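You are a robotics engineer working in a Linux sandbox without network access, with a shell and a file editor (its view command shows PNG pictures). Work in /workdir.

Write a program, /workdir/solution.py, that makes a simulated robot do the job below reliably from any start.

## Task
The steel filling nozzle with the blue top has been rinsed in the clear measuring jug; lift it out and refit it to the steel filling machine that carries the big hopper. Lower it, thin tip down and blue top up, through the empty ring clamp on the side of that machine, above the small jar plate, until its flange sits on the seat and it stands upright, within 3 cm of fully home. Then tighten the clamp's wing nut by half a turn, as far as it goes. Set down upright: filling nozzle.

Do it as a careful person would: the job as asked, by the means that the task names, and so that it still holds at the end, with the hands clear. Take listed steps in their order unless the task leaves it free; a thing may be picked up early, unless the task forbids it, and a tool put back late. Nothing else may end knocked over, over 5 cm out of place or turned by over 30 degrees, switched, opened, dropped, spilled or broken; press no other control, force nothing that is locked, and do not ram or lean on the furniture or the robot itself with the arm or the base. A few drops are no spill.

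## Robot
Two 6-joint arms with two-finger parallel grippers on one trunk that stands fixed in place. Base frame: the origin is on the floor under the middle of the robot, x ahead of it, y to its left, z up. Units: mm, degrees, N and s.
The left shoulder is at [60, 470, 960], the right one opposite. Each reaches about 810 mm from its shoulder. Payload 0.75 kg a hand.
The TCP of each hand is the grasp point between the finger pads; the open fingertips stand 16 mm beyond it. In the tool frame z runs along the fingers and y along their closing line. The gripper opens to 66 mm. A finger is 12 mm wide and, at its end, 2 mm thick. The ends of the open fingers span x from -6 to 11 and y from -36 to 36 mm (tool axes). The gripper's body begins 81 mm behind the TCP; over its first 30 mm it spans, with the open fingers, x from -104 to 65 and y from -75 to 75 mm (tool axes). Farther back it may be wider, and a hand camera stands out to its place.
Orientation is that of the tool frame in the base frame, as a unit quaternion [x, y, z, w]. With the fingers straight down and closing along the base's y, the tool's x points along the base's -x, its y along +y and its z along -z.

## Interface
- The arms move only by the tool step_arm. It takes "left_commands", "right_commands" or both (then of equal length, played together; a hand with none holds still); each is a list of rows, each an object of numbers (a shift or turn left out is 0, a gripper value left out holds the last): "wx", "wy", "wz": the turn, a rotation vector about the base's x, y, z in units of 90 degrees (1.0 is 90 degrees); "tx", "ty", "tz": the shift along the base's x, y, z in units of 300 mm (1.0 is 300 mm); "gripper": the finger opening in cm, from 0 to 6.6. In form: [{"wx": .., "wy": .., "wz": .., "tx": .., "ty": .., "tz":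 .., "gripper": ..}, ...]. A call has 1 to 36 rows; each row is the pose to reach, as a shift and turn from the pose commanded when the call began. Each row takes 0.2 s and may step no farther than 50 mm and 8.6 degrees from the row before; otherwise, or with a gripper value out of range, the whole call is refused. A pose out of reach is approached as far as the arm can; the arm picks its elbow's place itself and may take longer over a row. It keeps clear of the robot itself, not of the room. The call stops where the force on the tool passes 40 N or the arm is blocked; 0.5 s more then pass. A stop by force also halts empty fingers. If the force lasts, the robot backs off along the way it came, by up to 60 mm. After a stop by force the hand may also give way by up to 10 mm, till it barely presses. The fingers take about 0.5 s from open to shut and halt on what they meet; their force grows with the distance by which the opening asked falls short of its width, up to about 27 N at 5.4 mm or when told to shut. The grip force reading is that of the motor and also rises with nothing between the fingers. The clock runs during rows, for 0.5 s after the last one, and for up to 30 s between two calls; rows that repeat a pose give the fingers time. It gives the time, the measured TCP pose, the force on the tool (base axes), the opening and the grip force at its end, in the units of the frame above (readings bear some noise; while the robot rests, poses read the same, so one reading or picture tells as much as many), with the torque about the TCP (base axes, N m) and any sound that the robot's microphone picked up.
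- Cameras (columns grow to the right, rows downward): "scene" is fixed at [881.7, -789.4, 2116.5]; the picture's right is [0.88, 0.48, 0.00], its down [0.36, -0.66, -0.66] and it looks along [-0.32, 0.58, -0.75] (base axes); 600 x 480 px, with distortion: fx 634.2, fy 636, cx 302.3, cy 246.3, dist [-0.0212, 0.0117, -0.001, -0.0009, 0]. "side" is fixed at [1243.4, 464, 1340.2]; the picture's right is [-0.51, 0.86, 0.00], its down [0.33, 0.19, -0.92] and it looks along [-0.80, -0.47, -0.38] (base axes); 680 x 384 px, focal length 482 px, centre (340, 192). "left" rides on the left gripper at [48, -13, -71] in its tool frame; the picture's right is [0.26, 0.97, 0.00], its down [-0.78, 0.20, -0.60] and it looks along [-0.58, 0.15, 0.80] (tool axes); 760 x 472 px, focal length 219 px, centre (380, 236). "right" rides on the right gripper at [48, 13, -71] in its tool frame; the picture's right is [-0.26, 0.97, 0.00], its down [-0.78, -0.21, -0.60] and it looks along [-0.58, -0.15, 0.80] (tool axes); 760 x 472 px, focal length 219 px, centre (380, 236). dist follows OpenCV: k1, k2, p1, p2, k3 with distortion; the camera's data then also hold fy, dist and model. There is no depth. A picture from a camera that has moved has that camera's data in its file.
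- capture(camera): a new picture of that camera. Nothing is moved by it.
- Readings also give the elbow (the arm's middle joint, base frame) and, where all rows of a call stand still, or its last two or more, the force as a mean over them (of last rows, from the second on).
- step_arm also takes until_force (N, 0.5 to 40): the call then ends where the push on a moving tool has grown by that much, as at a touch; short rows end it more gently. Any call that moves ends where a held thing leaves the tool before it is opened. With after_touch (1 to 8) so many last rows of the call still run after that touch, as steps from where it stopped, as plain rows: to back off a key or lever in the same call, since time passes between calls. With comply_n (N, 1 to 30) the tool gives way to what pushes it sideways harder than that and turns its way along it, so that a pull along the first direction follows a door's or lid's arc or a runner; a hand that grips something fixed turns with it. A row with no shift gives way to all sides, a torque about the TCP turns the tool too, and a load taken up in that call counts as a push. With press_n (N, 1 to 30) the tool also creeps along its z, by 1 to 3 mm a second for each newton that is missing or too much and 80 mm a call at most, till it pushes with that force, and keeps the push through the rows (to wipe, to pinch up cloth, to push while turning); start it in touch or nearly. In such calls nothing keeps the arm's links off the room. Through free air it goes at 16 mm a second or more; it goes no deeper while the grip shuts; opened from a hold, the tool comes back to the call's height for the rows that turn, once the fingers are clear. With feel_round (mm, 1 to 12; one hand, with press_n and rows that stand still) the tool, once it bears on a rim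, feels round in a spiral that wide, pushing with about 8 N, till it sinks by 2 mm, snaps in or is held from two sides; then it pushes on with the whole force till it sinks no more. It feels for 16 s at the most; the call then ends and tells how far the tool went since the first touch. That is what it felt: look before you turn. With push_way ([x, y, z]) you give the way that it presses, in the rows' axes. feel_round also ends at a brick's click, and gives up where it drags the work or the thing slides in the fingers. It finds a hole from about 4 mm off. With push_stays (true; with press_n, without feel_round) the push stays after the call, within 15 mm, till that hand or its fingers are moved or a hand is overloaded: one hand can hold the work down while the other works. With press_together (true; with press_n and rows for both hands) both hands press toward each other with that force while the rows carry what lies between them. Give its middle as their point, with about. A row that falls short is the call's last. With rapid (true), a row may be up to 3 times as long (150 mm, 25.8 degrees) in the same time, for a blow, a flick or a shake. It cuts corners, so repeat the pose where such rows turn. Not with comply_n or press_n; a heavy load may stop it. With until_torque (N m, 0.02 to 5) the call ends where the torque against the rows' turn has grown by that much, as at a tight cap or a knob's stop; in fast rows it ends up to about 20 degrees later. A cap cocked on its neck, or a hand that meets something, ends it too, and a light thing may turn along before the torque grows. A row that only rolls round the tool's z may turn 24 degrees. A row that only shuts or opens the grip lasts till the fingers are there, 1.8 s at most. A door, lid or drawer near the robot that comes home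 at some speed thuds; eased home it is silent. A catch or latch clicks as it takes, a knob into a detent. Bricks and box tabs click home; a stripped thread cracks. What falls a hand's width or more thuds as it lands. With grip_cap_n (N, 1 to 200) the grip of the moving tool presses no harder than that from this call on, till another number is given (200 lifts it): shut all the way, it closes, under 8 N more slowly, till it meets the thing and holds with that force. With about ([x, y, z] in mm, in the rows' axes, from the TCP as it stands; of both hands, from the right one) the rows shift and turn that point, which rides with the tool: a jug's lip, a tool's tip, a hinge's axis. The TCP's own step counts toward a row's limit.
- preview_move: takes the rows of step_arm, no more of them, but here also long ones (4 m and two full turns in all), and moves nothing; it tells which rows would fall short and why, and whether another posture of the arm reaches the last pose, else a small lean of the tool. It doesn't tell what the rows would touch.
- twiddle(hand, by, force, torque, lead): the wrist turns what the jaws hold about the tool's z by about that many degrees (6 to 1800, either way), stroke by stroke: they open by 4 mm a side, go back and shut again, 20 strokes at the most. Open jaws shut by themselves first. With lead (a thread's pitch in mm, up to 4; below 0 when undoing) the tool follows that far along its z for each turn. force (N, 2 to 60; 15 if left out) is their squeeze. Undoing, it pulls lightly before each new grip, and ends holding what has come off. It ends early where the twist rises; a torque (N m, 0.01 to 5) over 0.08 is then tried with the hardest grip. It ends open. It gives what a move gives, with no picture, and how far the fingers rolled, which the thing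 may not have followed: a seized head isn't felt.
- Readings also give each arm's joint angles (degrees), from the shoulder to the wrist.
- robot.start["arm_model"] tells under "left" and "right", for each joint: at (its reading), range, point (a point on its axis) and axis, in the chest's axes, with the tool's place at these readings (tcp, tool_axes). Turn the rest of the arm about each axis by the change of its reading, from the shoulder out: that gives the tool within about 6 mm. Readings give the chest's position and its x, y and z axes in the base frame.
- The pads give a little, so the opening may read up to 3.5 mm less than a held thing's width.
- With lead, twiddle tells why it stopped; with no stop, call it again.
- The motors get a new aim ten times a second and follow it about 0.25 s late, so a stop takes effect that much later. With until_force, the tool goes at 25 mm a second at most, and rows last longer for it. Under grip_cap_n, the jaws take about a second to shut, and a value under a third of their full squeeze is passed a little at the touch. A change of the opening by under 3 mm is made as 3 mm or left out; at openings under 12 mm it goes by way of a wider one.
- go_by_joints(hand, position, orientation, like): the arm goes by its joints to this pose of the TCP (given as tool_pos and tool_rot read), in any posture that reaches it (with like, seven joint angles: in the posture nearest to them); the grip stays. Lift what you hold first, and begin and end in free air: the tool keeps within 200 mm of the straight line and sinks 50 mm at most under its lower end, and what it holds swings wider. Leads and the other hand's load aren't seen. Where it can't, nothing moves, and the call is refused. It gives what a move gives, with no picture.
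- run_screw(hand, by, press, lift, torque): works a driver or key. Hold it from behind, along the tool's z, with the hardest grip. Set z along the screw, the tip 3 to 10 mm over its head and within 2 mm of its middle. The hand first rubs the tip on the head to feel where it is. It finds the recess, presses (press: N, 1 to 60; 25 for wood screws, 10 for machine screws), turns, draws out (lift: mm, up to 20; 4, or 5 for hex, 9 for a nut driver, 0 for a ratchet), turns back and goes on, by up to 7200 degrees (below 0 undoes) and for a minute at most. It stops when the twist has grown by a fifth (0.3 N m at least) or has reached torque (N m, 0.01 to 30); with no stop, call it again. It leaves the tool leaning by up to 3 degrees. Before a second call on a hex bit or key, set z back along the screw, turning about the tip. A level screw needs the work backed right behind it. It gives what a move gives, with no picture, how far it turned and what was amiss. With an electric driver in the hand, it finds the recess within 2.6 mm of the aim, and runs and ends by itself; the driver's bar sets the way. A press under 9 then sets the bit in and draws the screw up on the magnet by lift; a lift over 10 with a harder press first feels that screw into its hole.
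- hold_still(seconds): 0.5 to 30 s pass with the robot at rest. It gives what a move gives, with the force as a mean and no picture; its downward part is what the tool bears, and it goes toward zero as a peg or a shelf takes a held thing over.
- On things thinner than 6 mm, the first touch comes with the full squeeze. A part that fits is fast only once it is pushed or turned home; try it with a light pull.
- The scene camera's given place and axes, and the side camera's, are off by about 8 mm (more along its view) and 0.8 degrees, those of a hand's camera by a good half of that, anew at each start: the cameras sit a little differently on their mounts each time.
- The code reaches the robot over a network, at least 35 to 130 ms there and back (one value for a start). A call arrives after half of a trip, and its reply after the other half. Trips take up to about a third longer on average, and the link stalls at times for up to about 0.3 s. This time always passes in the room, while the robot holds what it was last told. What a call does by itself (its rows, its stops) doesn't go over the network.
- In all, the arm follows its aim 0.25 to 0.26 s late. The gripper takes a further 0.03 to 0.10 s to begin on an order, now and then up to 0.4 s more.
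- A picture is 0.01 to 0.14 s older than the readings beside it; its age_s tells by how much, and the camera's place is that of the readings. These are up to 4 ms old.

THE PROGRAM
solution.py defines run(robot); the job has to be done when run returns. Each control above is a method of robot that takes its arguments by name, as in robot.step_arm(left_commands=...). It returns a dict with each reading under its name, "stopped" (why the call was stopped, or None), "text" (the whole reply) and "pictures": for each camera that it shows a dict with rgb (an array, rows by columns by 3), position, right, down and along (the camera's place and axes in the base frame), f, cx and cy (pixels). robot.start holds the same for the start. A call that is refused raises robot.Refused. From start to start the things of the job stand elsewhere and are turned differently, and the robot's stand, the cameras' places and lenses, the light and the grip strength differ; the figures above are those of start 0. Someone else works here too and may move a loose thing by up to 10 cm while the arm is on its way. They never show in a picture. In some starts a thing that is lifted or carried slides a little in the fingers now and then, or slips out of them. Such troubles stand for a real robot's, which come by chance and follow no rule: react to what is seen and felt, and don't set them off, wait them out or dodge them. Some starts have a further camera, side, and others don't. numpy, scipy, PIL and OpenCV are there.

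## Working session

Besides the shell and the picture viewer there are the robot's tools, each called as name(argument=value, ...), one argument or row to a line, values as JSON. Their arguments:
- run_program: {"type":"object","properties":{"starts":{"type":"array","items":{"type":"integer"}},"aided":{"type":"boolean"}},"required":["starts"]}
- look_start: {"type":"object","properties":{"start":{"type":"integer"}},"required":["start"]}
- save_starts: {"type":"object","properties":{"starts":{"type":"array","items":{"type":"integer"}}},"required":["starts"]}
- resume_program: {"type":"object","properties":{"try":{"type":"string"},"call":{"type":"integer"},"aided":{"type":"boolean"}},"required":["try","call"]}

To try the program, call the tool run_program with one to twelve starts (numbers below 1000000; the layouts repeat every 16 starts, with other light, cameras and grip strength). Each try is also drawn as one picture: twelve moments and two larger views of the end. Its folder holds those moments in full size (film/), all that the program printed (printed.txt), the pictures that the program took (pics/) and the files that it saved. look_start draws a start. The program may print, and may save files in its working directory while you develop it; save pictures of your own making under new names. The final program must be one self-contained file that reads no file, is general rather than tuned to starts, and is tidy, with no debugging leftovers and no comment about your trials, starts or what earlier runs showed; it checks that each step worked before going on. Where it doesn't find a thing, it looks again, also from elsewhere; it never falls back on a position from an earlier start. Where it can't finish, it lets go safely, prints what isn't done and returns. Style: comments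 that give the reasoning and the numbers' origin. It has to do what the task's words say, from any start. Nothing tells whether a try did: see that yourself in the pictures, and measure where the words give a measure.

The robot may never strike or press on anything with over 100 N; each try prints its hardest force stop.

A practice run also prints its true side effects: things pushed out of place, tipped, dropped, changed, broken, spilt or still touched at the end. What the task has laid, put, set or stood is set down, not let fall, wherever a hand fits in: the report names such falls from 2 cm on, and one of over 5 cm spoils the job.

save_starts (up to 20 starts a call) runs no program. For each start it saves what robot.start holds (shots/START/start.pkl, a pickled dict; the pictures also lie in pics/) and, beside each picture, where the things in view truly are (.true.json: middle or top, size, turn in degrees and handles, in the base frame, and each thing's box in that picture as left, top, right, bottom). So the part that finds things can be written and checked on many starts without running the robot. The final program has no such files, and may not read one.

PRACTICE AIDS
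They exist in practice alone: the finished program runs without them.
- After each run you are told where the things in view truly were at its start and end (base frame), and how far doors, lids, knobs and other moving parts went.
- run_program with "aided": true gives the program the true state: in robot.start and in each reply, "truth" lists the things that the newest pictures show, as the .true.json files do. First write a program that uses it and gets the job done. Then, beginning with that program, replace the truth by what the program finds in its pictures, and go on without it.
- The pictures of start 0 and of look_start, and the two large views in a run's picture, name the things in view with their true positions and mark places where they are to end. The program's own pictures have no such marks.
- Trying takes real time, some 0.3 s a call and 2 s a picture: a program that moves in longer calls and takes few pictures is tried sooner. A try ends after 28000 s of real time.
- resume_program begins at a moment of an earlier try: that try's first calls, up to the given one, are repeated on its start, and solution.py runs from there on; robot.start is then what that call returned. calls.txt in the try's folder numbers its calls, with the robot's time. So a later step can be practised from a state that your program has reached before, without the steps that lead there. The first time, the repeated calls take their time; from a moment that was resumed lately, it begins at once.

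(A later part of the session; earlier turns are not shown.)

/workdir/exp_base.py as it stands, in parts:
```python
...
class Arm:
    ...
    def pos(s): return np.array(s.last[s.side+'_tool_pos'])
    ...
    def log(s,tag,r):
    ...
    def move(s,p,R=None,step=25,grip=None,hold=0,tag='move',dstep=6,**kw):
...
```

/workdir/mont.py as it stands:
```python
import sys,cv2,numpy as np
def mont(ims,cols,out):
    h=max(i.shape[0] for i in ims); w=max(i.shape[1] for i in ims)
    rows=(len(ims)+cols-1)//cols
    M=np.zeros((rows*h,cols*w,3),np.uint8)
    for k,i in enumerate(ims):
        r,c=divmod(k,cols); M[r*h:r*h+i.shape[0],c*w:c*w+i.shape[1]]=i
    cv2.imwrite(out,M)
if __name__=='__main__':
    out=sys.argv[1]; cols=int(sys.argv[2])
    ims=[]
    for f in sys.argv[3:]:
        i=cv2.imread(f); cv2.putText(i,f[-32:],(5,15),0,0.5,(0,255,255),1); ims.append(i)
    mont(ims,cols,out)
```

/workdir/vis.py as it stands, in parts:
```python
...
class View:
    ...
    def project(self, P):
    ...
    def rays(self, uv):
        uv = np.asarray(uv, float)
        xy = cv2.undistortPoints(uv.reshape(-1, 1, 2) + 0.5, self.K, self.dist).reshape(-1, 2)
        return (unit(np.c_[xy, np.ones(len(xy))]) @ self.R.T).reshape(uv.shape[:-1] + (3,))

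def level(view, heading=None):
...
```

```bash
cd /workdir; R=$(ls -d runs/* | tail -1); echo $R; grep -v -E "^cap|name" $R/printed.txt | cut -c1-200 | sed 's/ q .*//'
```

```text
runs/005_start0
move t 51.3 stop None pos [ 471.5   43.2 1049.5] err [ 0.9 -0.7 -7.9] [0.4 0.3 0.2] F [-3.0, 4.5, -3.6] T [-0.21, -0.34, 0.18] w 24.5 27.4
     [([474.0, 51.0, 968.0], 1)]
move t 52.4 stop None pos [ 472.5   41.9 1049.4] err [  1.9  -2.  -16. ] [1.2 0.7 0.1] F [-1.9, 0.5, -6.6] T [-0.19, -0.37, 0.12] w 24.5 27.1
     [([474.0, 50.0, 968.0], 2)]
move t 53.2 stop None pos [ 472.6   41.4 1049.5] err [  2.   -2.5 -23.9] [1.8 1.2 0.1] F [-1.0, 0.6, -11.1] T [-0.17, -0.38, 0.18] w 24.5 27.2
     [([474.0, 50.0, 968.0], 2)]
move t 54.0 stop None pos [ 473.2   40.7 1049.4] err [  2.6  -3.2 -32. ] [2.4 1.9 0. ] F [-0.2, -0.2, -13.8] T [-0.13, -0.31, 0.17] w 24.3 27.7
     [([474.0, 49.0, 968.0], 2)]
move t 55.0 stop None pos [ 473.5   40.4 1056.6] err [  2.9  -3.5 -32.8] [2.5 2.  0. ] F [-0.4, -0.5, -12.9] T [-0.13, -0.33, 0.19] w 24.3 26.8
     [([475.0, 49.0, 975.0], 2)]
move t 55.9 stop None pos [ 473.4   40.9 1074.3] err [  2.8  -3.  -23.1] [1.8 1.2 0.1] F [0.3, -0.5, -9.4] T [-0.1, -0.18, 0.19] w 25.7 0.1
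     [([473.0, 51.0, 968.0], 2)]
move t 56.7 stop None pos [ 473.9   40.7 1074.3] err [  3.3  -3.2 -31.1] [2.3 1.8 0.2] F [1.2, 0.2, -7.4] T [-0.14, -0.34, 0.17] w 24.8 26.7
     [([474.0, 51.0, 968.0], 2)]
move t 57.8 stop None pos [ 474.1   40.2 1079.5] err [  3.5  -3.7 -33.9] [2.4 2.  0.1] F [-0.4, -0.6, -13.8] T [-0.11, -0.31, 0.2] w 24.8 27.5
     [([473.0, 51.0, 973.0], 2)]
move t 58.6 stop None pos [ 474.1   40.  1100.4] err [  3.5  -3.9 -21. ] [1.6 1.  0.2] F [-1.9, 0.6, -8.3] T [-0.11, -0.27, 0.18] w 26.2 0.3
     [([473.0, 52.0, 968.0], 3)]
move t 59.6 stop stopped in row 1 (left hand): the held thing left the tool; the commanded pose is now the measured one pos [ 474.    40.1 1102.5] err [  3.4  -3.8 -26.9] [1.7 0.9 0.2] F [2.7, -2.9, 1
     [([466.0, 37.0, 957.0], 29)]
move t 60.6 stop None pos [ 474.7   40.7 1101.1] err [  4.1  -3.2 -36.3] [2.2 1.3 0.5] F [-2.9, 4.0, -5.9] T [-0.11, -0.26, 0.19] w 0.0 21.3
     [([467.0, 37.0, 957.0], 29)]
move t 61.4 stop None pos [ 475.7   38.7 1104. ] err [  5.1  -5.2 -41.4] [2.6 1.6 0.3] F [-0.4, 1.4, -8.3] T [-0.07, -0.27, 0.23] w 0.0 20.6
     [([467.0, 37.0, 957.0], 29)]
move t 62.3 stop None pos [ 475.9   38.8 1109.3] err [  5.3  -5.1 -44.1] [2.9 1.7 0.4] F [-0.6, -0.5, -9.1] T [-0.11, -0.29, 0.22] w 0.0 20.8
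     [([467.0, 37.0, 957.0], 29)]
move t 63.3 stop None pos [ 476.4   37.8 1117.7] err [  5.8  -6.1 -43.7] [2.8 1.7 0.3] F [-1.3, -1.1, -9.6] T [-0.09, -0.23, 0.2] w 0.0 20.8
     [([467.0, 37.0, 957.0], 29)]
```

```bash
cd /workdir; head -12 runs/005_start0/calls.txt; tail -3 runs/005_start0/calls.txt; cat > e4.py <<'E'
def run(robot):
    np.set_printoptions(precision=1,suppress=True)
    a=Arm(robot,'left')
    def show():
        print('    ',[ (t['centre'],t['tilt']) for t in a.last['truth'] if t['name'] in('wide filling nozzle',)])
    for i in range(6):
        a.move(a.cp+[0,0,8],step=10); show()
    for i in range(4):
        a.log('hold',robot.hold_still(seconds=0.5)); show()
    a.move(a.cp,grip=34,hold=3); show()
    a.move(a.cp+[0,0,-25],step=5); show()
    a.move(a.cp+[0,0,-25],step=5); show()
    a.move(a.cp,grip=0,hold=3); show()
    for i in range(12):
        a.move(a.cp+[0,0,8],step=10); show()
        if a.last['left_finger_force']<5: break
E
cat kin.py exp_base.py e4.py > solution.py
```

```text
1 3.3 s go_by_joints
2 3.4 s preview_move
3 4.3 s step_arm
4 5.1 s step_arm
5 5.9 s step_arm
6 6.7 s step_arm
7 7.7 s step_arm
8 8.5 s step_arm
9 9.4 s step_arm
10 10.4 s step_arm
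11 11.2 s step_arm
12 12.1 s step_arm
69 62.3 s step_arm
70 62.4 s capture
71 63.3 s step_arm
```

resume_program(
  try="004_start0",
  call=52,
  aided=true,
)

```text
start 0: the program ran to its end; ended at 72 s after 21 calls; force stops 0; side effects: nozzle wide is still touched; picture: runs/006_start0/film.png
truly, at the start (base frame, mm): wide filling nozzle middle [475.0, 53.0, 968.0], turned -90.0 degrees; nozzle holder top [750.0, 320.0, 918.0], turned -90.0 degrees; clamp wing nut middle [724.0, 272.0, 1023.0], turned to 180.0 degrees (shut 0.0, open 180.0); lotion jug middle [475.0, 38.0, 920.0], turned -90.0 degrees
truly, at the end (base frame, mm): wide filling nozzle middle [466.0, 53.0, 969.0], turned -93.0 degrees; nozzle holder top [750.0, 320.0, 918.0], turned -90.0 degrees; clamp wing nut middle [724.0, 272.0, 1023.0], turned to 180.0 degrees (shut 0.0, open 180.0); lotion jug middle [475.0, 38.0, 920.0], turned -90.0 degrees; open cream jar middle [645.0, 10.0, 868.0], turned -40.0 degrees; open cream jar middle [660.0, -75.0, 868.0], turned -15.0 degrees; seals drawer middle [502.0, 130.0, 738.0], slid to 0.0 (shut 0.0, open 340.0); jar cap middle [655.0, -190.0, 886.0], turned -90.0 degrees; filled cream jar middle [655.0, -190.0, 868.0], turned -90.0 degrees; nozzle clamp middle [733.0, 310.0, 1024.0], turned to 0.0 degrees (shut 0.0, open 40.0); rear clamp half middle [767.0, 310.0, 1024.0], turned to 0.0 degrees (shut 0.0, open 40.0); jar cap middle [645.0, -275.0, 886.0], turned -50.0 degrees; filled cream jar middle [645.0, -275.0, 868.0], turned -50.0 degrees; packing tray middle [850.0, -65.0, 863.0], turned 0.0 degrees
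truly, parts that move: clamp wing nut turns from 0 (shut) to 180 (open) degrees: 180 at the start, 180 to 180 on the way, 180 at the end; seals drawer slides from 0 (shut) to 340 (open) mm: 0 at the start, 0 to 0 on the way, 0 at the end; nozzle clamp turns from 0 (shut) to 40 (open) degrees: 0 at the start, 0 to 0 on the way, 0 at the end; rear clamp half turns from 0 (shut) to 40 (open) degrees: 0 at the start, 0 to 0 on the way, 0 at the end
6   40.5 1077.4] err [  3.   -3.4 -20. ] [1.4 1.3 0.1] F [-0.3, -3.1, -7.5] T [-0.1, -0.28, 0.17] w 33.8 0.1 q [  53.8   17.2  101.8 -136.3   35.3  -36.2] pics []
     [([476.0, 50.0, 968.0], 0)]
move t 63.3 stop None pos [ 471.6   42.9 1077.2] err [ 1.  -1.   4.8] [-0.4 -0.1 -0.1] F [2.3, -2.1, 6.5] T [0.14, 0.32, -0.18] w 33.8 0.1 q [  53.8   17.3  103.2 -139.7   38.   -32. ] pics []
     [([476.0, 51.0, 968.0], 0)]
move t 64.9 stop None pos [ 471.6   43.2 1052. ] err [ 1.  -0.7  4.6] [-0.2 -0.1  0. ] F [1.3, -2.8, 5.9] T [0.16, 0.37, -0.12] w 33.8 0.0 q [  53.8   19.8  104.9 -142.9   41.2  -28.1] pics []
     [([477.0, 51.0, 968.0], 0)]
move t 66.5 stop None pos [ 471.5   43.5 1051.9] err [ 0.9 -0.4  4.5] [-0.2 -0.3  0. ] F [2.3, -2.8, 6.0] T [0.05, 0.37, -0.18] w 25.5 26.8 q [  53.7   19.8  105.  -143.1   41.5  -27.9] pics []
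     [([476.0, 49.0, 968.0], 1)]
move t 67.4 stop None pos [ 472.    43.3 1051.7] err [ 1.4 -0.6 -3.7] [ 0.2 -0.  -0. ] F [-0.6, 1.2, -1.7] T [-0.28, -0.34, 0.15] w 25.5 27.5 q [  53.7   19.8  104.8 -142.6   41.1  -28.7] pics []
     [([476.0, 49.0, 968.0], 1)]
move t 68.2 stop None pos [ 472.2   43.  1051.8] err [  1.6  -0.9 -11.6] [ 0.8  0.5 -0. ] F [-0.8, 1.4, -5.6] T [-0.25, -0.32, 0.11] w 25.3 27.1 q [  53.7   19.5  104.6 -141.5   39.9  -30. ] pics []
     [([476.0, 49.0, 968.0], 1)]
move t 69.1 stop None pos [ 472.5   41.7 1051.9] err [  1.9  -2.2 -19.5] [ 1.7  1.  -0.1] F [-1.1, 0.1, -9.1] T [-0.15, -0.28, 0.15] w 25.3 27.1 q [  53.7   19.4  104.1 -140.4   38.5  -31.5] pics []
     [([476.0, 48.0, 968.0], 1)]
move t 69.9 stop None pos [ 472.8   41.1 1051.9] err [  2.2  -2.8 -27.5] [ 2.2  1.7 -0.1] F [-0.3, -1.0, -13.1] T [-0.16, -0.36, 0.15] w 25.2 26.8 q [  53.7   19.3  103.6 -139.3   37.5  -32.8] pics []
     [([476.0, 48.0, 968.0], 1)]
move t 70.7 stop None pos [ 473.2   40.4 1054.3] err [  2.6  -3.5 -33.1] [ 2.6  2.1 -0.2] F [-0.6, -1.2, -13.7] T [-0.13, -0.31, 0.16] w 25.2 26.8 q [  53.7   18.9  103.2 -138.1   36.4  -34.1] pics []
     [([476.0, 47.0, 971.0], 2)]
move t 71.6 stop None pos [ 474.1   39.2 1062.1] err [  3.5  -4.7 -33.3] [ 2.4  2.1 -0.2] F [0.0, -1.0, -13.6] T [-0.14, -0.31, 0.17] w 25.2 27.1 q [  53.7   18.4  102.3 -136.8   35.4  -35.6] pics []
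     [([477.0, 46.0, 978.0], 2)]
move t 72.4 stop None pos [ 474.5   40.1 1080.8] err [  3.9  -3.8 -22.6] [ 1.7  1.2 -0. ] F [-0.7, -0.2, -8.2] T [-0.1, -0.24, 0.12] w 25.8 0.0 q [  53.7   17.   101.3 -135.4   34.6  -37.5] pics []
     [([471.0, 50.0, 970.0], 5)]
```

```bash
cd /workdir; R=$(ls -d runs/* | tail -1); echo $R; grep -v -E "^cap|name" $R/printed.txt | cut -c1-200 | sed 's/ q .*//; s/err.*F/F/; s/T \[.*\] w/w/' | paste - -
```

```text
runs/006_start0
move t 51.3 stop None pos [ 471.5   43.2 1049.5] F [-3.0, 4.5, -3.6] w 24.5 27.4	     [([474.0, 51.0, 968.0], 1)]
move t 52.2 stop None pos [ 472.4   42.  1049.4] F [-0.7, 0.6, -7.0] w 24.5 26.5	     [([474.0, 50.0, 968.0], 2)]
move t 53.0 stop None pos [ 472.5   41.5 1049.5] F [-0.2, -0.2, -10.5] w 24.5 26.7	     [([474.0, 50.0, 968.0], 2)]
move t 53.8 stop None pos [ 473.2   40.7 1049.5] F [-0.2, -0.8, -14.3] w 24.3 27.0	     [([474.0, 49.0, 968.0], 2)]
move t 54.7 stop None pos [ 473.6   40.2 1056.6] F [0.0, -0.9, -14.1] w 24.3 26.9	     [([475.0, 49.0, 975.0], 2)]
move t 55.5 stop None pos [ 473.3   40.4 1072.6] F [-0.9, 0.2, -10.0] w 25.5 0.7	     [([474.0, 49.0, 968.0], 2)]
hold t 56.6 stop None pos [ 473.1   40.4 1074. ] F [0.4, -1.1, -8.8] w 24.8 27.6	     [([474.0, 49.0, 968.0], 2)]
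hold t 57.8 stop None pos [ 473.2   40.4 1074.3] F [0.3, -2.9, -9.8] w 24.8 26.7	     [([474.0, 49.0, 968.0], 2)]
hold t 58.9 stop None pos [ 473.4   40.5 1074.9] F [-0.2, -1.1, -8.2] w 24.8 26.9	     [([474.0, 49.0, 969.0], 2)]
hold t 60.0 stop None pos [ 473.4   40.5 1075.2] F [0.2, -1.4, -8.5] w 24.8 27.5	     [([474.0, 49.0, 969.0], 2)]
move t 61.6 stop None pos [ 473.6   40.5 1077.4] F [-0.3, -3.1, -7.5] w 33.8 0.1	     [([476.0, 50.0, 968.0], 0)]
move t 63.3 stop None pos [ 471.6   42.9 1077.2] F [2.3, -2.1, 6.5] w 33.8 0.1	     [([476.0, 51.0, 968.0], 0)]
move t 64.9 stop None pos [ 471.6   43.2 1052. ] F [1.3, -2.8, 5.9] w 33.8 0.0	     [([477.0, 51.0, 968.0], 0)]
move t 66.5 stop None pos [ 471.5   43.5 1051.9] F [2.3, -2.8, 6.0] w 25.5 26.8	     [([476.0, 49.0, 968.0], 1)]
move t 67.4 stop None pos [ 472.    43.3 1051.7] F [-0.6, 1.2, -1.7] w 25.5 27.5	     [([476.0, 49.0, 968.0], 1)]
move t 68.2 stop None pos [ 472.2   43.  1051.8] F [-0.8, 1.4, -5.6] w 25.3 27.1	     [([476.0, 49.0, 968.0], 1)]
move t 69.1 stop None pos [ 472.5   41.7 1051.9] F [-1.1, 0.1, -9.1] w 25.3 27.1	     [([476.0, 48.0, 968.0], 1)]
move t 69.9 stop None pos [ 472.8   41.1 1051.9] F [-0.3, -1.0, -13.1] w 25.2 26.8	     [([476.0, 48.0, 968.0], 1)]
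move t 70.7 stop None pos [ 473.2   40.4 1054.3] F [-0.6, -1.2, -13.7] w 25.2 26.8	     [([476.0, 47.0, 971.0], 2)]
move t 71.6 stop None pos [ 474.1   39.2 1062.1] F [0.0, -1.0, -13.6] w 25.2 27.1	     [([477.0, 46.0, 978.0], 2)]
move t 72.4 stop None pos [ 474.5   40.1 1080.8] F [-0.7, -0.2, -8.2] w 25.8 0.0	     [([471.0, 50.0, 970.0], 5)]
```

```bash
cd /workdir
cat >> vis.py <<'E'

def profiles(img, uv, nrm, reach, step=0.5):
    """gradient along each normal, averaged over 3 px along the edge"""
    s = np.arange(-reach - 1, reach + 1 + 1e-6, step)
    tan = nrm[:, ::-1] * [-1, 1]
    out = 0
    for t in (-1.0, 0.0, 1.0):
        p = (uv[:, None] + s[None, :, None] * nrm[:, None] + t * tan[:, None]).astype(np.float32)
        out = out + cv2.remap(img, p[..., 0], p[..., 1], cv2.INTER_CUBIC, borderMode=cv2.BORDER_REPLICATE) / 3
    k = int(round(1 / step))
    return s[k:-k], (out[:, 2 * k:] - out[:, :-2 * k]) / 2
E
cat > t7.py <<'E'
import pickle,sys,time
from vis import *
from mont import mont
np.set_printoptions(precision=2,suppress=True,linewidth=200)
def nominal(side):
    s=-1 if side=='left' else 1
    R=Rot.from_matrix(np.array([[-.26*s,.97,0],[-.775,-.207*s,-.597],[-.577,-.154*s,.802]]).T).as_matrix()
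    return np.array([48,13*s,-71.]),R
data=[]
for side in('left','right'):
  Rs=[]
  for s in range(16):
    st=pickle.load(open(f'shots/{s}/start.pkl','rb'))
    v=View(st['pictures'][side]); R=Rot.from_quat(st[side+'_tool_rot']).as_matrix(); Rs.append(R.T@v.R)
    data.append([side,s,v,66.])
  print(Rot.from_matrix(Rs).mean().as_matrix().T)
L=pickle.load(open('runs/003_start0/log.pkl','rb'))
for i in range(2,11,2): data.append(['left',0,View(L[i][1]['pictures']['left']),L[i-1][1]['left_gripper_width']])
def backproject(v,uv,y):
    r=v.rays(np.array(uv,float)); return v.pos+r*((y-v.pos[1])/r[...,1])[...,None]
ims=[]
for side,s,v,w in data[-4:]+data[16:18]:
    v.pos,v.R=nominal(side)
    im=np.clip(v.rgb[...,::-1]*2.5,0,255).astype(np.uint8); ims.append(im)
mont(ims,2,'v/a.png')
pickle.dump(data,open('fing.pkl','wb'))
E
python3 t7.py
```

```text
[[ 0.26  0.97  0.  ]
 [-0.78  0.21 -0.6 ]
 [-0.58  0.15  0.8 ]]
[[-0.26  0.97 -0.  ]
 [-0.78 -0.21 -0.6 ]
 [-0.58 -0.15  0.8 ]]
```

View /workdir/v/a.png

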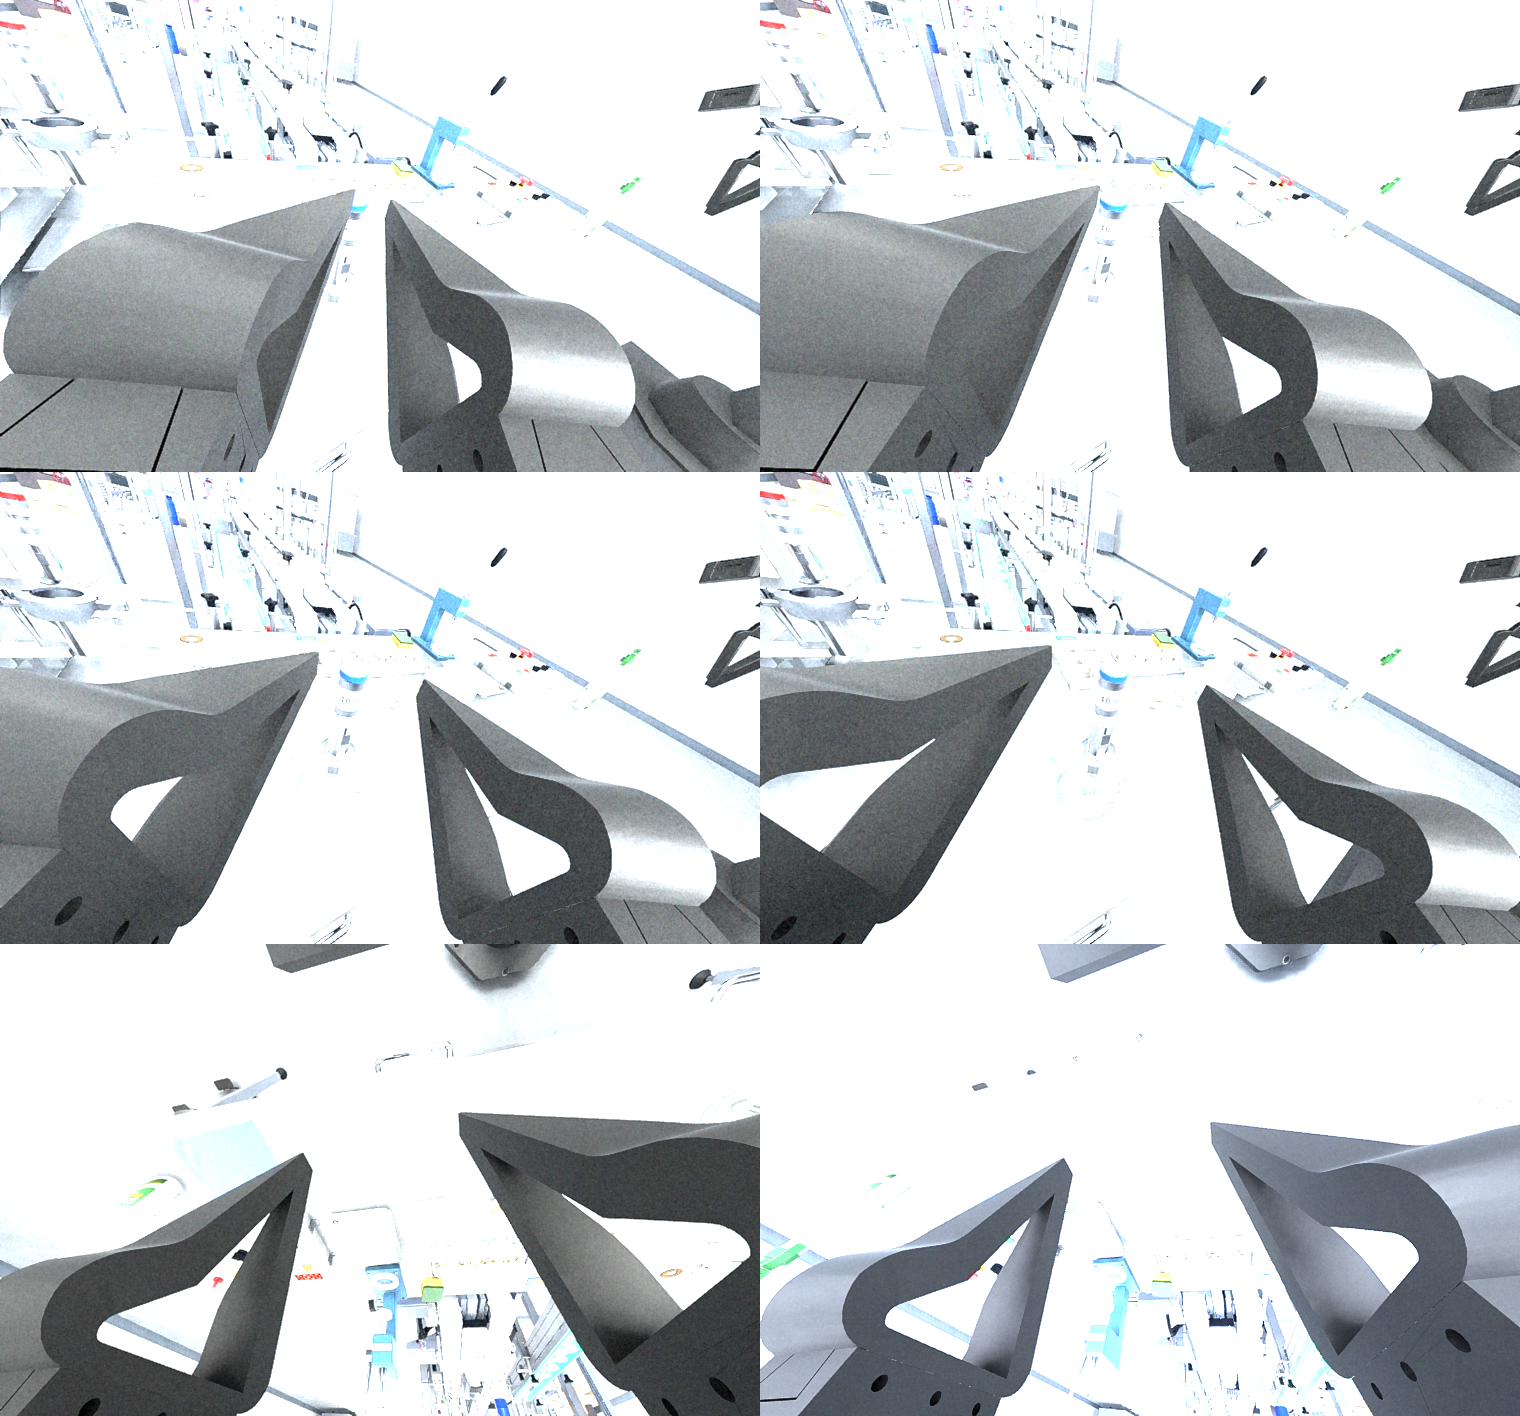

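```bash
cd /workdir; cat >> vis.py <<'E'

def outline(view, parts):
    """parts: list of (points (n,3), polarity). Gives the midpoints in px, their normals, polarity, part number."""
    P = np.concatenate([p for p, _ in parts], -2)
    n = np.array([p.shape[-2] for p, _ in parts])
    keep = np.delete(np.arange(n.sum()), n.cumsum() - 1)
    uv = view.project(P)
    a, b = uv[..., keep, :], uv[..., keep + 1, :]
    t = (b - a) / np.maximum(np.linalg.norm(b - a, axis=-1, keepdims=True), 1e-9)
    mid = view.project((P[..., keep, :] + P[..., keep + 1, :]) / 2)
    return mid, t[..., ::-1] * [1, -1], np.repeat([s for _, s in parts], n - 1), np.repeat(np.arange(len(n)), n - 1)

def line(a, b, n):
    return np.linspace(a, b, n + 1)

def find_edges(img, uv, nrm, pol, reach, g0):
    s, g = profiles(img, uv, nrm, reach + 1)
    g = np.where(pol[:, None] == 0, np.abs(g), pol[:, None] * g)
    c = g[:, 1:-1]
    peak = (c > g[:, :-2]) & (c >= g[:, 2:]) & (c > 0)
    sc = peak * c / (np.abs(c) + 2 * g0) * np.exp(-0.5 * (s[1:-1] / (0.7 * reach)) ** 2)
    j = sc.argmax(1) + 1
    i = np.arange(len(j))
    a, b, c = g[i, j - 1], g[i, j], g[i, j + 1]
    d = s[j] + 0.25 * (a - c) / np.minimum(a - 2 * b + c, -1e-6)
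    h, w = img.shape
    inside = (uv[:, 0] > 3) & (uv[:, 0] < w - 4) & (uv[:, 1] > 3) & (uv[:, 1] < h - 4)
    wt = inside * (sc.max(1) > 0) * b * b / (b * b + g0 * g0)
    return np.where(wt > 0, d, 0), wt

def fit_multi(views, model, x0, sd, reaches, g0=3.0, xp=None):
    x = np.array(x0, float); sd = np.array(sd, float); xp = x.copy() if xp is None else xp
    for reach in reaches:
        J = []; D = []; W = []; info = []
        for k, v in enumerate(views):
            uv, nrm, pol, part = outline(v, model(x, k))
            d, w = find_edges(v.grey.astype(np.float32), uv, nrm, pol, reach, g0)
            Jk = np.zeros((len(d), len(x)))
            for i in (model.deps(k) if hasattr(model, 'deps') else range(len(x))):
                e = np.zeros(len(x)); e[i] = sd[i] * 1e-3
                Jk[:, i] = ((outline(v, model(x + e, k))[0] - uv) * nrm).sum(1) / e[i]
            J.append(Jk); D.append(d); W.append(w); info.append((uv, nrm, d, w, part))
        J, D, W = np.concatenate(J), np.concatenate(D), np.concatenate(W)
        dx = np.zeros(len(x)); c = max(0.4, reach / 3)
        for _ in range(5):
            w = W / (1 + ((D - J @ dx) / c) ** 2) ** 2 / c ** 2
            H = J.T @ (J * w[:, None]) + np.diag(sd ** -2)
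            dx = np.linalg.solve(H, J.T @ (w * D) + (xp - x) / sd ** 2)
        x += dx
    return x, np.sqrt(np.diag(np.linalg.inv(H))), info

def draw(view, info, k=3, half=None):
    uv, nrm, d, w, part = info
    lo = np.maximum(uv.min(0) - 12, 0).astype(int); hi = (uv.max(0) + 12).astype(int)
    im = view.rgb[lo[1]:hi[1], lo[0]:hi[0], ::-1]
    if half: k = half / max(im.shape[:2])
    im = cv2.resize(im, None, fx=k, fy=k, interpolation=cv2.INTER_CUBIC)
    for p, dd, ww in zip(uv, d, w):
        cv2.circle(im, tuple(np.round(((p - lo + .5) * k - .5) * 16).astype(int)), 20, (0, 255, 0) if ww > .4 and abs(dd) < .6 else (0, 0, 255), -1, cv2.LINE_AA, 4)
    return im
E
cat > t8.py <<'E'
import pickle,sys,time
from vis import *
from mont import mont
np.set_printoptions(precision=2,suppress=True,linewidth=200)
data=pickle.load(open('fing.pkl','rb'))
def nominal(side):
    s=-1 if side=='left' else 1
    R=Rot.from_matrix(np.array([[-.259*s,.966,0],[-.775,-.207*s,-.597],[-.577,-.154*s,.802]]).T).as_matrix()
    return np.array([48,13*s,-71.]),R
V=[]
for side,s,v,w in data:
    v.pos,v.R=nominal(side); V.append(v)
cam=[k if k<32 else 0 for k in range(len(V))]
def fingers(g,w):
    xa,ya,za,xa2,ya2,xb,yc,xc2,yc2=g; parts=[]
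    for s in(-1,1):
        A=np.array([xa,s*(w/2+ya),za]);A2=np.array([xa2,s*(w/2+ya2),za-55]);B=np.array([xb,s*(w/2+ya),za])
        C=np.array([xb,s*(w/2+yc),za]);C2=np.array([xc2,s*(w/2+yc2),za-25])
        parts+=[(line(A2,A+(A2-A)*.03,30),s),(line(A+(B-A)*.15,B+(A-B)*.15,8),s),(line(C+(C2-C)*.05,C2,20),s)]
    return parts
def model(x,k):
    c=x[9+6*cam[k]:15+6*cam[k]]; R=Rot.from_rotvec(np.radians(c[3:])).as_matrix(); p=V[k].pos
    return [((P-p-c[:3])@R+p,-s) for P,s in fingers(x[:9],data[k][3])]
model.deps=lambda k:list(range(9))+list(range(9+6*cam[k],15+6*cam[k]))
x=np.r_[-4,1,16,-20,1,6,3,14,12,np.zeros(6*32)]; sd=np.r_[[10]*9,[3,3,3,.3,.3,.3]*32]
xp=x.copy()
if len(sys.argv)>1: x=np.load('fing.npy')
x,s,info=fit_multi(V,model,x,sd,[30,30,25,20,20,15,12,8,8,5,3,2,2,2],g0=8,xp=xp)
np.save('fing.npy',x)
print(x[:9],s[:9]); c=x[9:].reshape(-1,6); print(c.mean(0),c.std(0),np.abs(c).max(0)); print(c[[0,1,2,3,16,17]],s[9:21])
print([round(float(((np.abs(i[2])<.6)&(i[3]>.5)).mean()),2) for i in info])
mont([draw(V[k],info[k],half=480) for k in (0,3,5,16,21,32,33,34)],4,'v/a.png')
E
time python3 t8.py
```

```text
[  0.47  -3.36  10.76 -19.11   2.33  10.95  -1.56  15.86   9.23] [0.55 0.08 0.58 0.59 0.12 0.55 0.42 0.55 0.43]
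[-0.03  0.75  0.01  0.03 -0.   -0.04] [3.42 2.39 2.97 0.15 0.14 0.22] [8.12 5.28 7.19 0.34 0.39 0.62]
[[-2.94  4.64 -2.43 -0.   -0.08 -0.62]
 [-0.67  1.19  0.08  0.11  0.03  0.09]
 [ 1.31 -1.11 -4.36 -0.22 -0.04  0.57]
 [ 5.68  2.3   1.41 -0.28 -0.01  0.08]
 [-4.34 -2.82  4.3  -0.18  0.2   0.05]
 [-0.53  0.23  1.15  0.25  0.34 -0.2 ]] [0.57 0.27 0.64 0.14 0.21 0.14 0.58 0.32 0.61 0.17 0.22 0.15]
[0.09, 0.43, 0.89, 0.45, 0.03, 0.23, 0.07, 0.81, 0.42, 0.83, 0.09, 0.13, 0.11, 0.66, 0.19, 0.01, 0.22, 0.5, 0.22, 0.64, 0.03, 0.03, 0.55, 0.07, 0.03, 0.62, 0.09, 0.04, 0.84, 0.34, 0.72, 0.54, 0.21, 0.05, 0.07, 0.18, 0.1]
real	0m3.732s
user	0m5.513s
sys	0m0.152s
```

View /workdir/v/a.png

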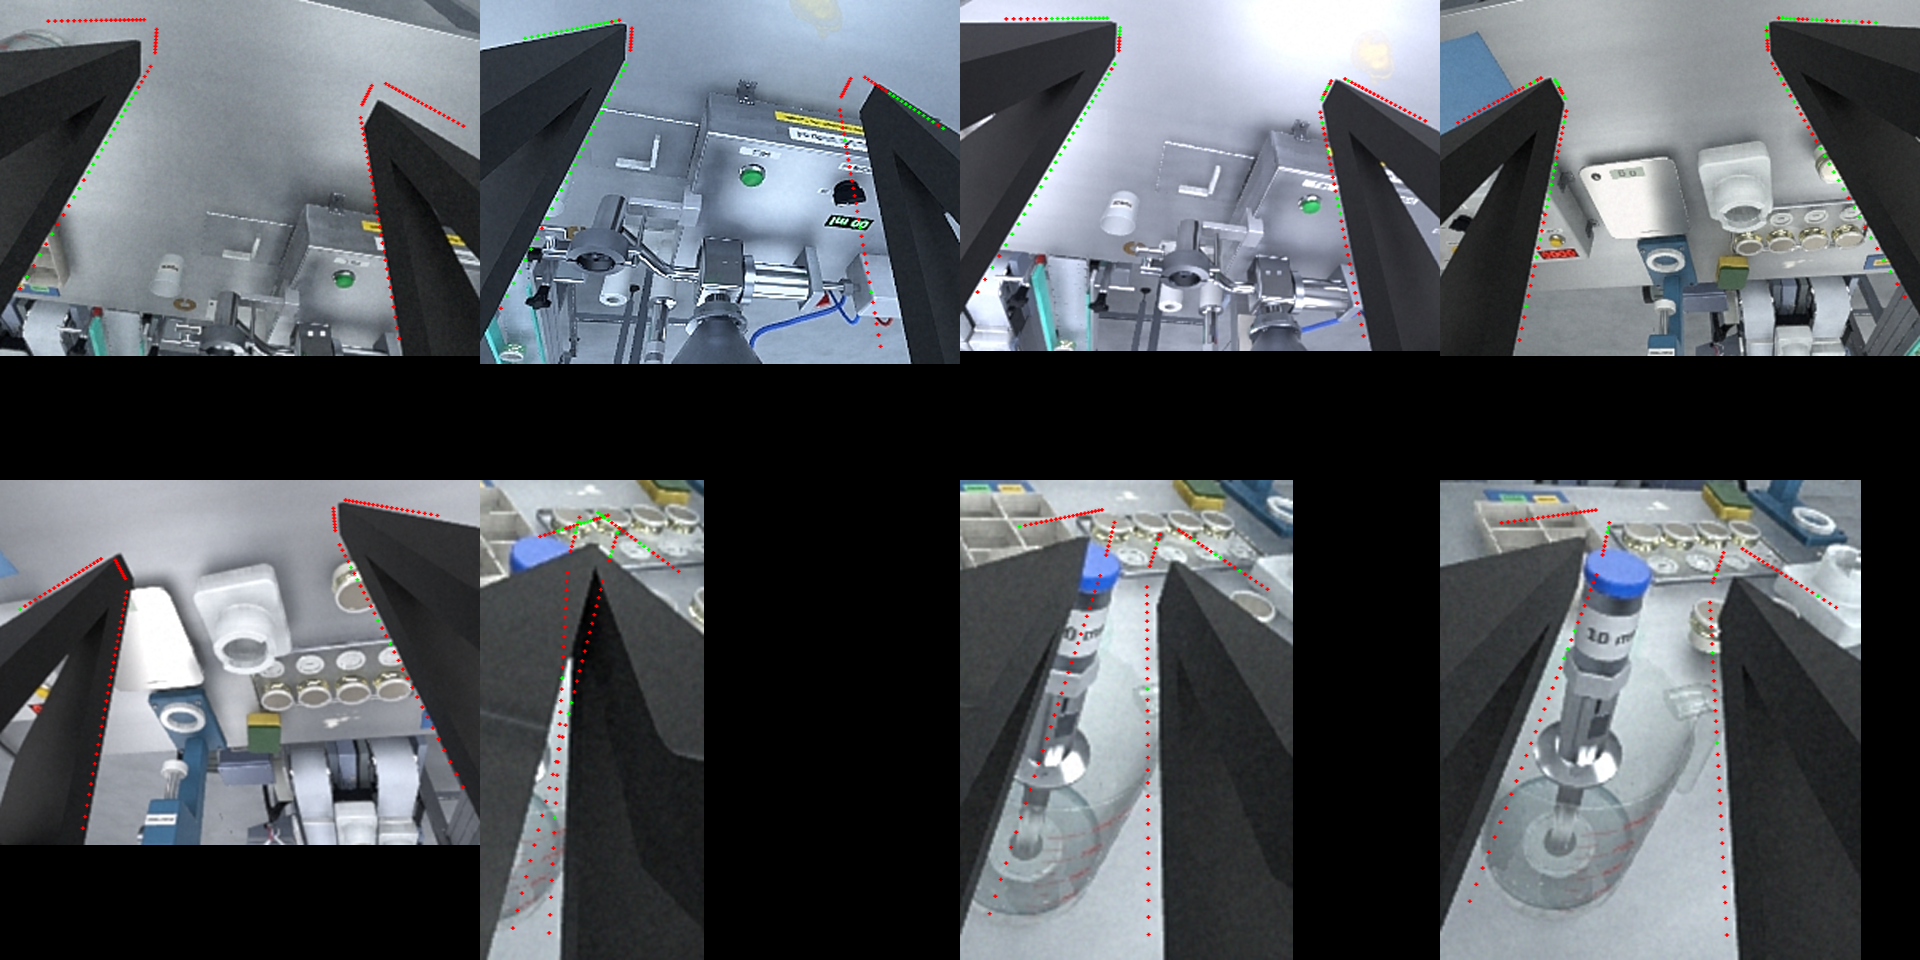

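```bash
cd /workdir; cat >> vis.py <<'E'

def edge_field(img, blur, g0=3.0):
    """edge direction at each pixel, with and without sign, smeared by blur px"""
    s = cv2.GaussianBlur(img.astype(np.float32), (0, 0), 0.7)
    gx, gy = cv2.Sobel(s, cv2.CV_32F, 1, 0, scale=0.125), cv2.Sobel(s, cv2.CV_32F, 0, 1, scale=0.125)
    m = gx * gx + gy * gy + g0 * g0
    F = np.dstack([gx / np.sqrt(m), gy / np.sqrt(m), (gx * gx - gy * gy) / m, 2 * gx * gy / m])
    return cv2.GaussianBlur(F, (0, 0), blur)

def match(field, uv, nrm, pol):
    uv = uv.astype(np.float32)
    F = cv2.remap(field, uv[..., 0], uv[..., 1], cv2.INTER_LINEAR)
    nx, ny = nrm[..., 0], nrm[..., 1]
    return np.where(pol == 0, F[..., 2] * (nx * nx - ny * ny) + F[..., 3] * 2 * nx * ny, pol * (F[..., 0] * nx + F[..., 1] * ny))

def grid(*axes):
    return np.stack(np.meshgrid(*axes, indexing='ij'), -1).reshape(-1, len(axes))
E
python3 - <<'E'
s=open('/workdir/t8.py').read()
s=s.replace("data=pickle.load(open('fing.pkl','rb'))","data=pickle.load(open('fing.pkl','rb')); del data[32:35]")
s=s.replace("V.append(v)","V.append(v); v.grey=(60*np.log(np.minimum(v.grey,140)+10.)).astype(np.float32)")
s=s.replace("x=np.r_[-4,1,16,-20,1,6,3,14,12,","x=np.r_[-4,0,16,-22,3,6,2,12,12,")
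s=s.replace("x,s,info=fit_multi(V,model,x,sd,[30,30,25,20,20,15,12,8,8,5,3,2,2,2],g0=8,xp=xp)","""g=np.arange(-9,9.1,1.5); G=grid(g,g,g)
for rep in range(3):
  for k in range(32):
    uv,nrm,pol,part=outline(V[k],[(P-G[:,None],-s) for P,s in fingers(x[:9],66)])
    sc=match(edge_field(V[k].grey,3,8),uv,nrm,pol).mean(1)
    x[9+6*k:15+6*k]=np.r_[G[sc.argmax()],0,0,0]
  x,s,info=fit_multi(V,model,x,sd,[6,6,4,4,3,2,2,2],g0=8,xp=xp)""")
s=s.replace("(0,3,5,16,21,32,33,34)","(0,3,5,16,21,24,32,33)")
open('/workdir/t8.py','w').write(s)
E
time python3 t8.py
```

```text
[ 19.05 -18.35 -40.67   3.68 -16.2   23.36 -16.59  25.09  -8.26] [0.58 0.13 0.59 0.68 0.2  0.57 0.18 0.57 0.17]
[-0.22  1.1   0.16 -0.03  0.   -0.  ] [2.62 3.97 2.76 0.06 0.06 0.04] [ 8.09 10.15  5.32  0.21  0.19  0.09]
[[-0.86  9.93 -2.02 -0.04 -0.05 -0.09]
 [ 0.61  0.05  0.74  0.03 -0.06 -0.01]
 [ 1.82 -1.84 -2.57 -0.03  0.05 -0.01]
 [ 1.9   5.44 -4.93 -0.07  0.01  0.  ]
 [-0.81  1.43  5.32 -0.03  0.01 -0.  ]
 [ 0.41  0.58  1.53 -0.05 -0.02  0.02]] [0.54 0.19 0.63 0.22 0.24 0.22 0.55 0.25 0.64 0.27 0.27 0.29]
[0.07, 0.1, 0.16, 0.14, 0.09, 0.13, 0.09, 0.11, 0.03, 0.09, 0.17, 0.08, 0.02, 0.1, 0.03, 0.08, 0.08, 0.1, 0.09, 0.09, 0.08, 0.07, 0.12, 0.07, 0.01, 0.07, 0.1, 0.09, 0.08, 0.13, 0.14, 0.16, 0.03, 0.0]
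real	0m10.623s
user	0m13.747s
sys	0m0.249s
```

```bash
cd /workdir; sed -i 's/,-s) for/,s) for/' t8.py; time python3 t8.py
```

```text
[ -1.72   0.03  15.4  -21.04   5.2    7.85   2.3   13.23  12.32] [0.57 0.12 0.63 0.59 0.14 0.56 0.36 0.55 0.37]
[-0.02  0.25  0.    0.01 -0.   -0.07] [4.44 2.45 4.98 0.24 0.22 0.24] [10.36  6.12 10.87  0.57  0.59  0.64]
[[ 0.08  4.65  3.14 -0.12 -0.09 -0.32]
 [ 0.51  0.27 -1.35  0.21  0.05  0.05]
 [ 2.88 -2.16 -7.19 -0.12 -0.05  0.64]
 [ 3.04 -0.81  8.03 -0.35  0.11 -0.23]
 [-3.44 -2.03  2.75 -0.3   0.22  0.06]
 [ 0.65  1.2  -0.45  0.16  0.42 -0.23]] [0.54 0.17 0.55 0.08 0.12 0.07 0.56 0.27 0.58 0.13 0.17 0.11]
[1.0, 0.97, 0.99, 1.0, 0.95, 0.99, 0.98, 0.99, 0.97, 1.0, 0.97, 0.96, 0.99, 0.97, 0.95, 0.91, 1.0, 0.99, 0.99, 0.99, 0.95, 0.98, 0.98, 1.0, 1.0, 1.0, 1.0, 0.98, 0.98, 0.98, 0.99, 1.0, 0.99, 1.0]
real	0m12.194s
user	0m15.186s
sys	0m0.266s
```

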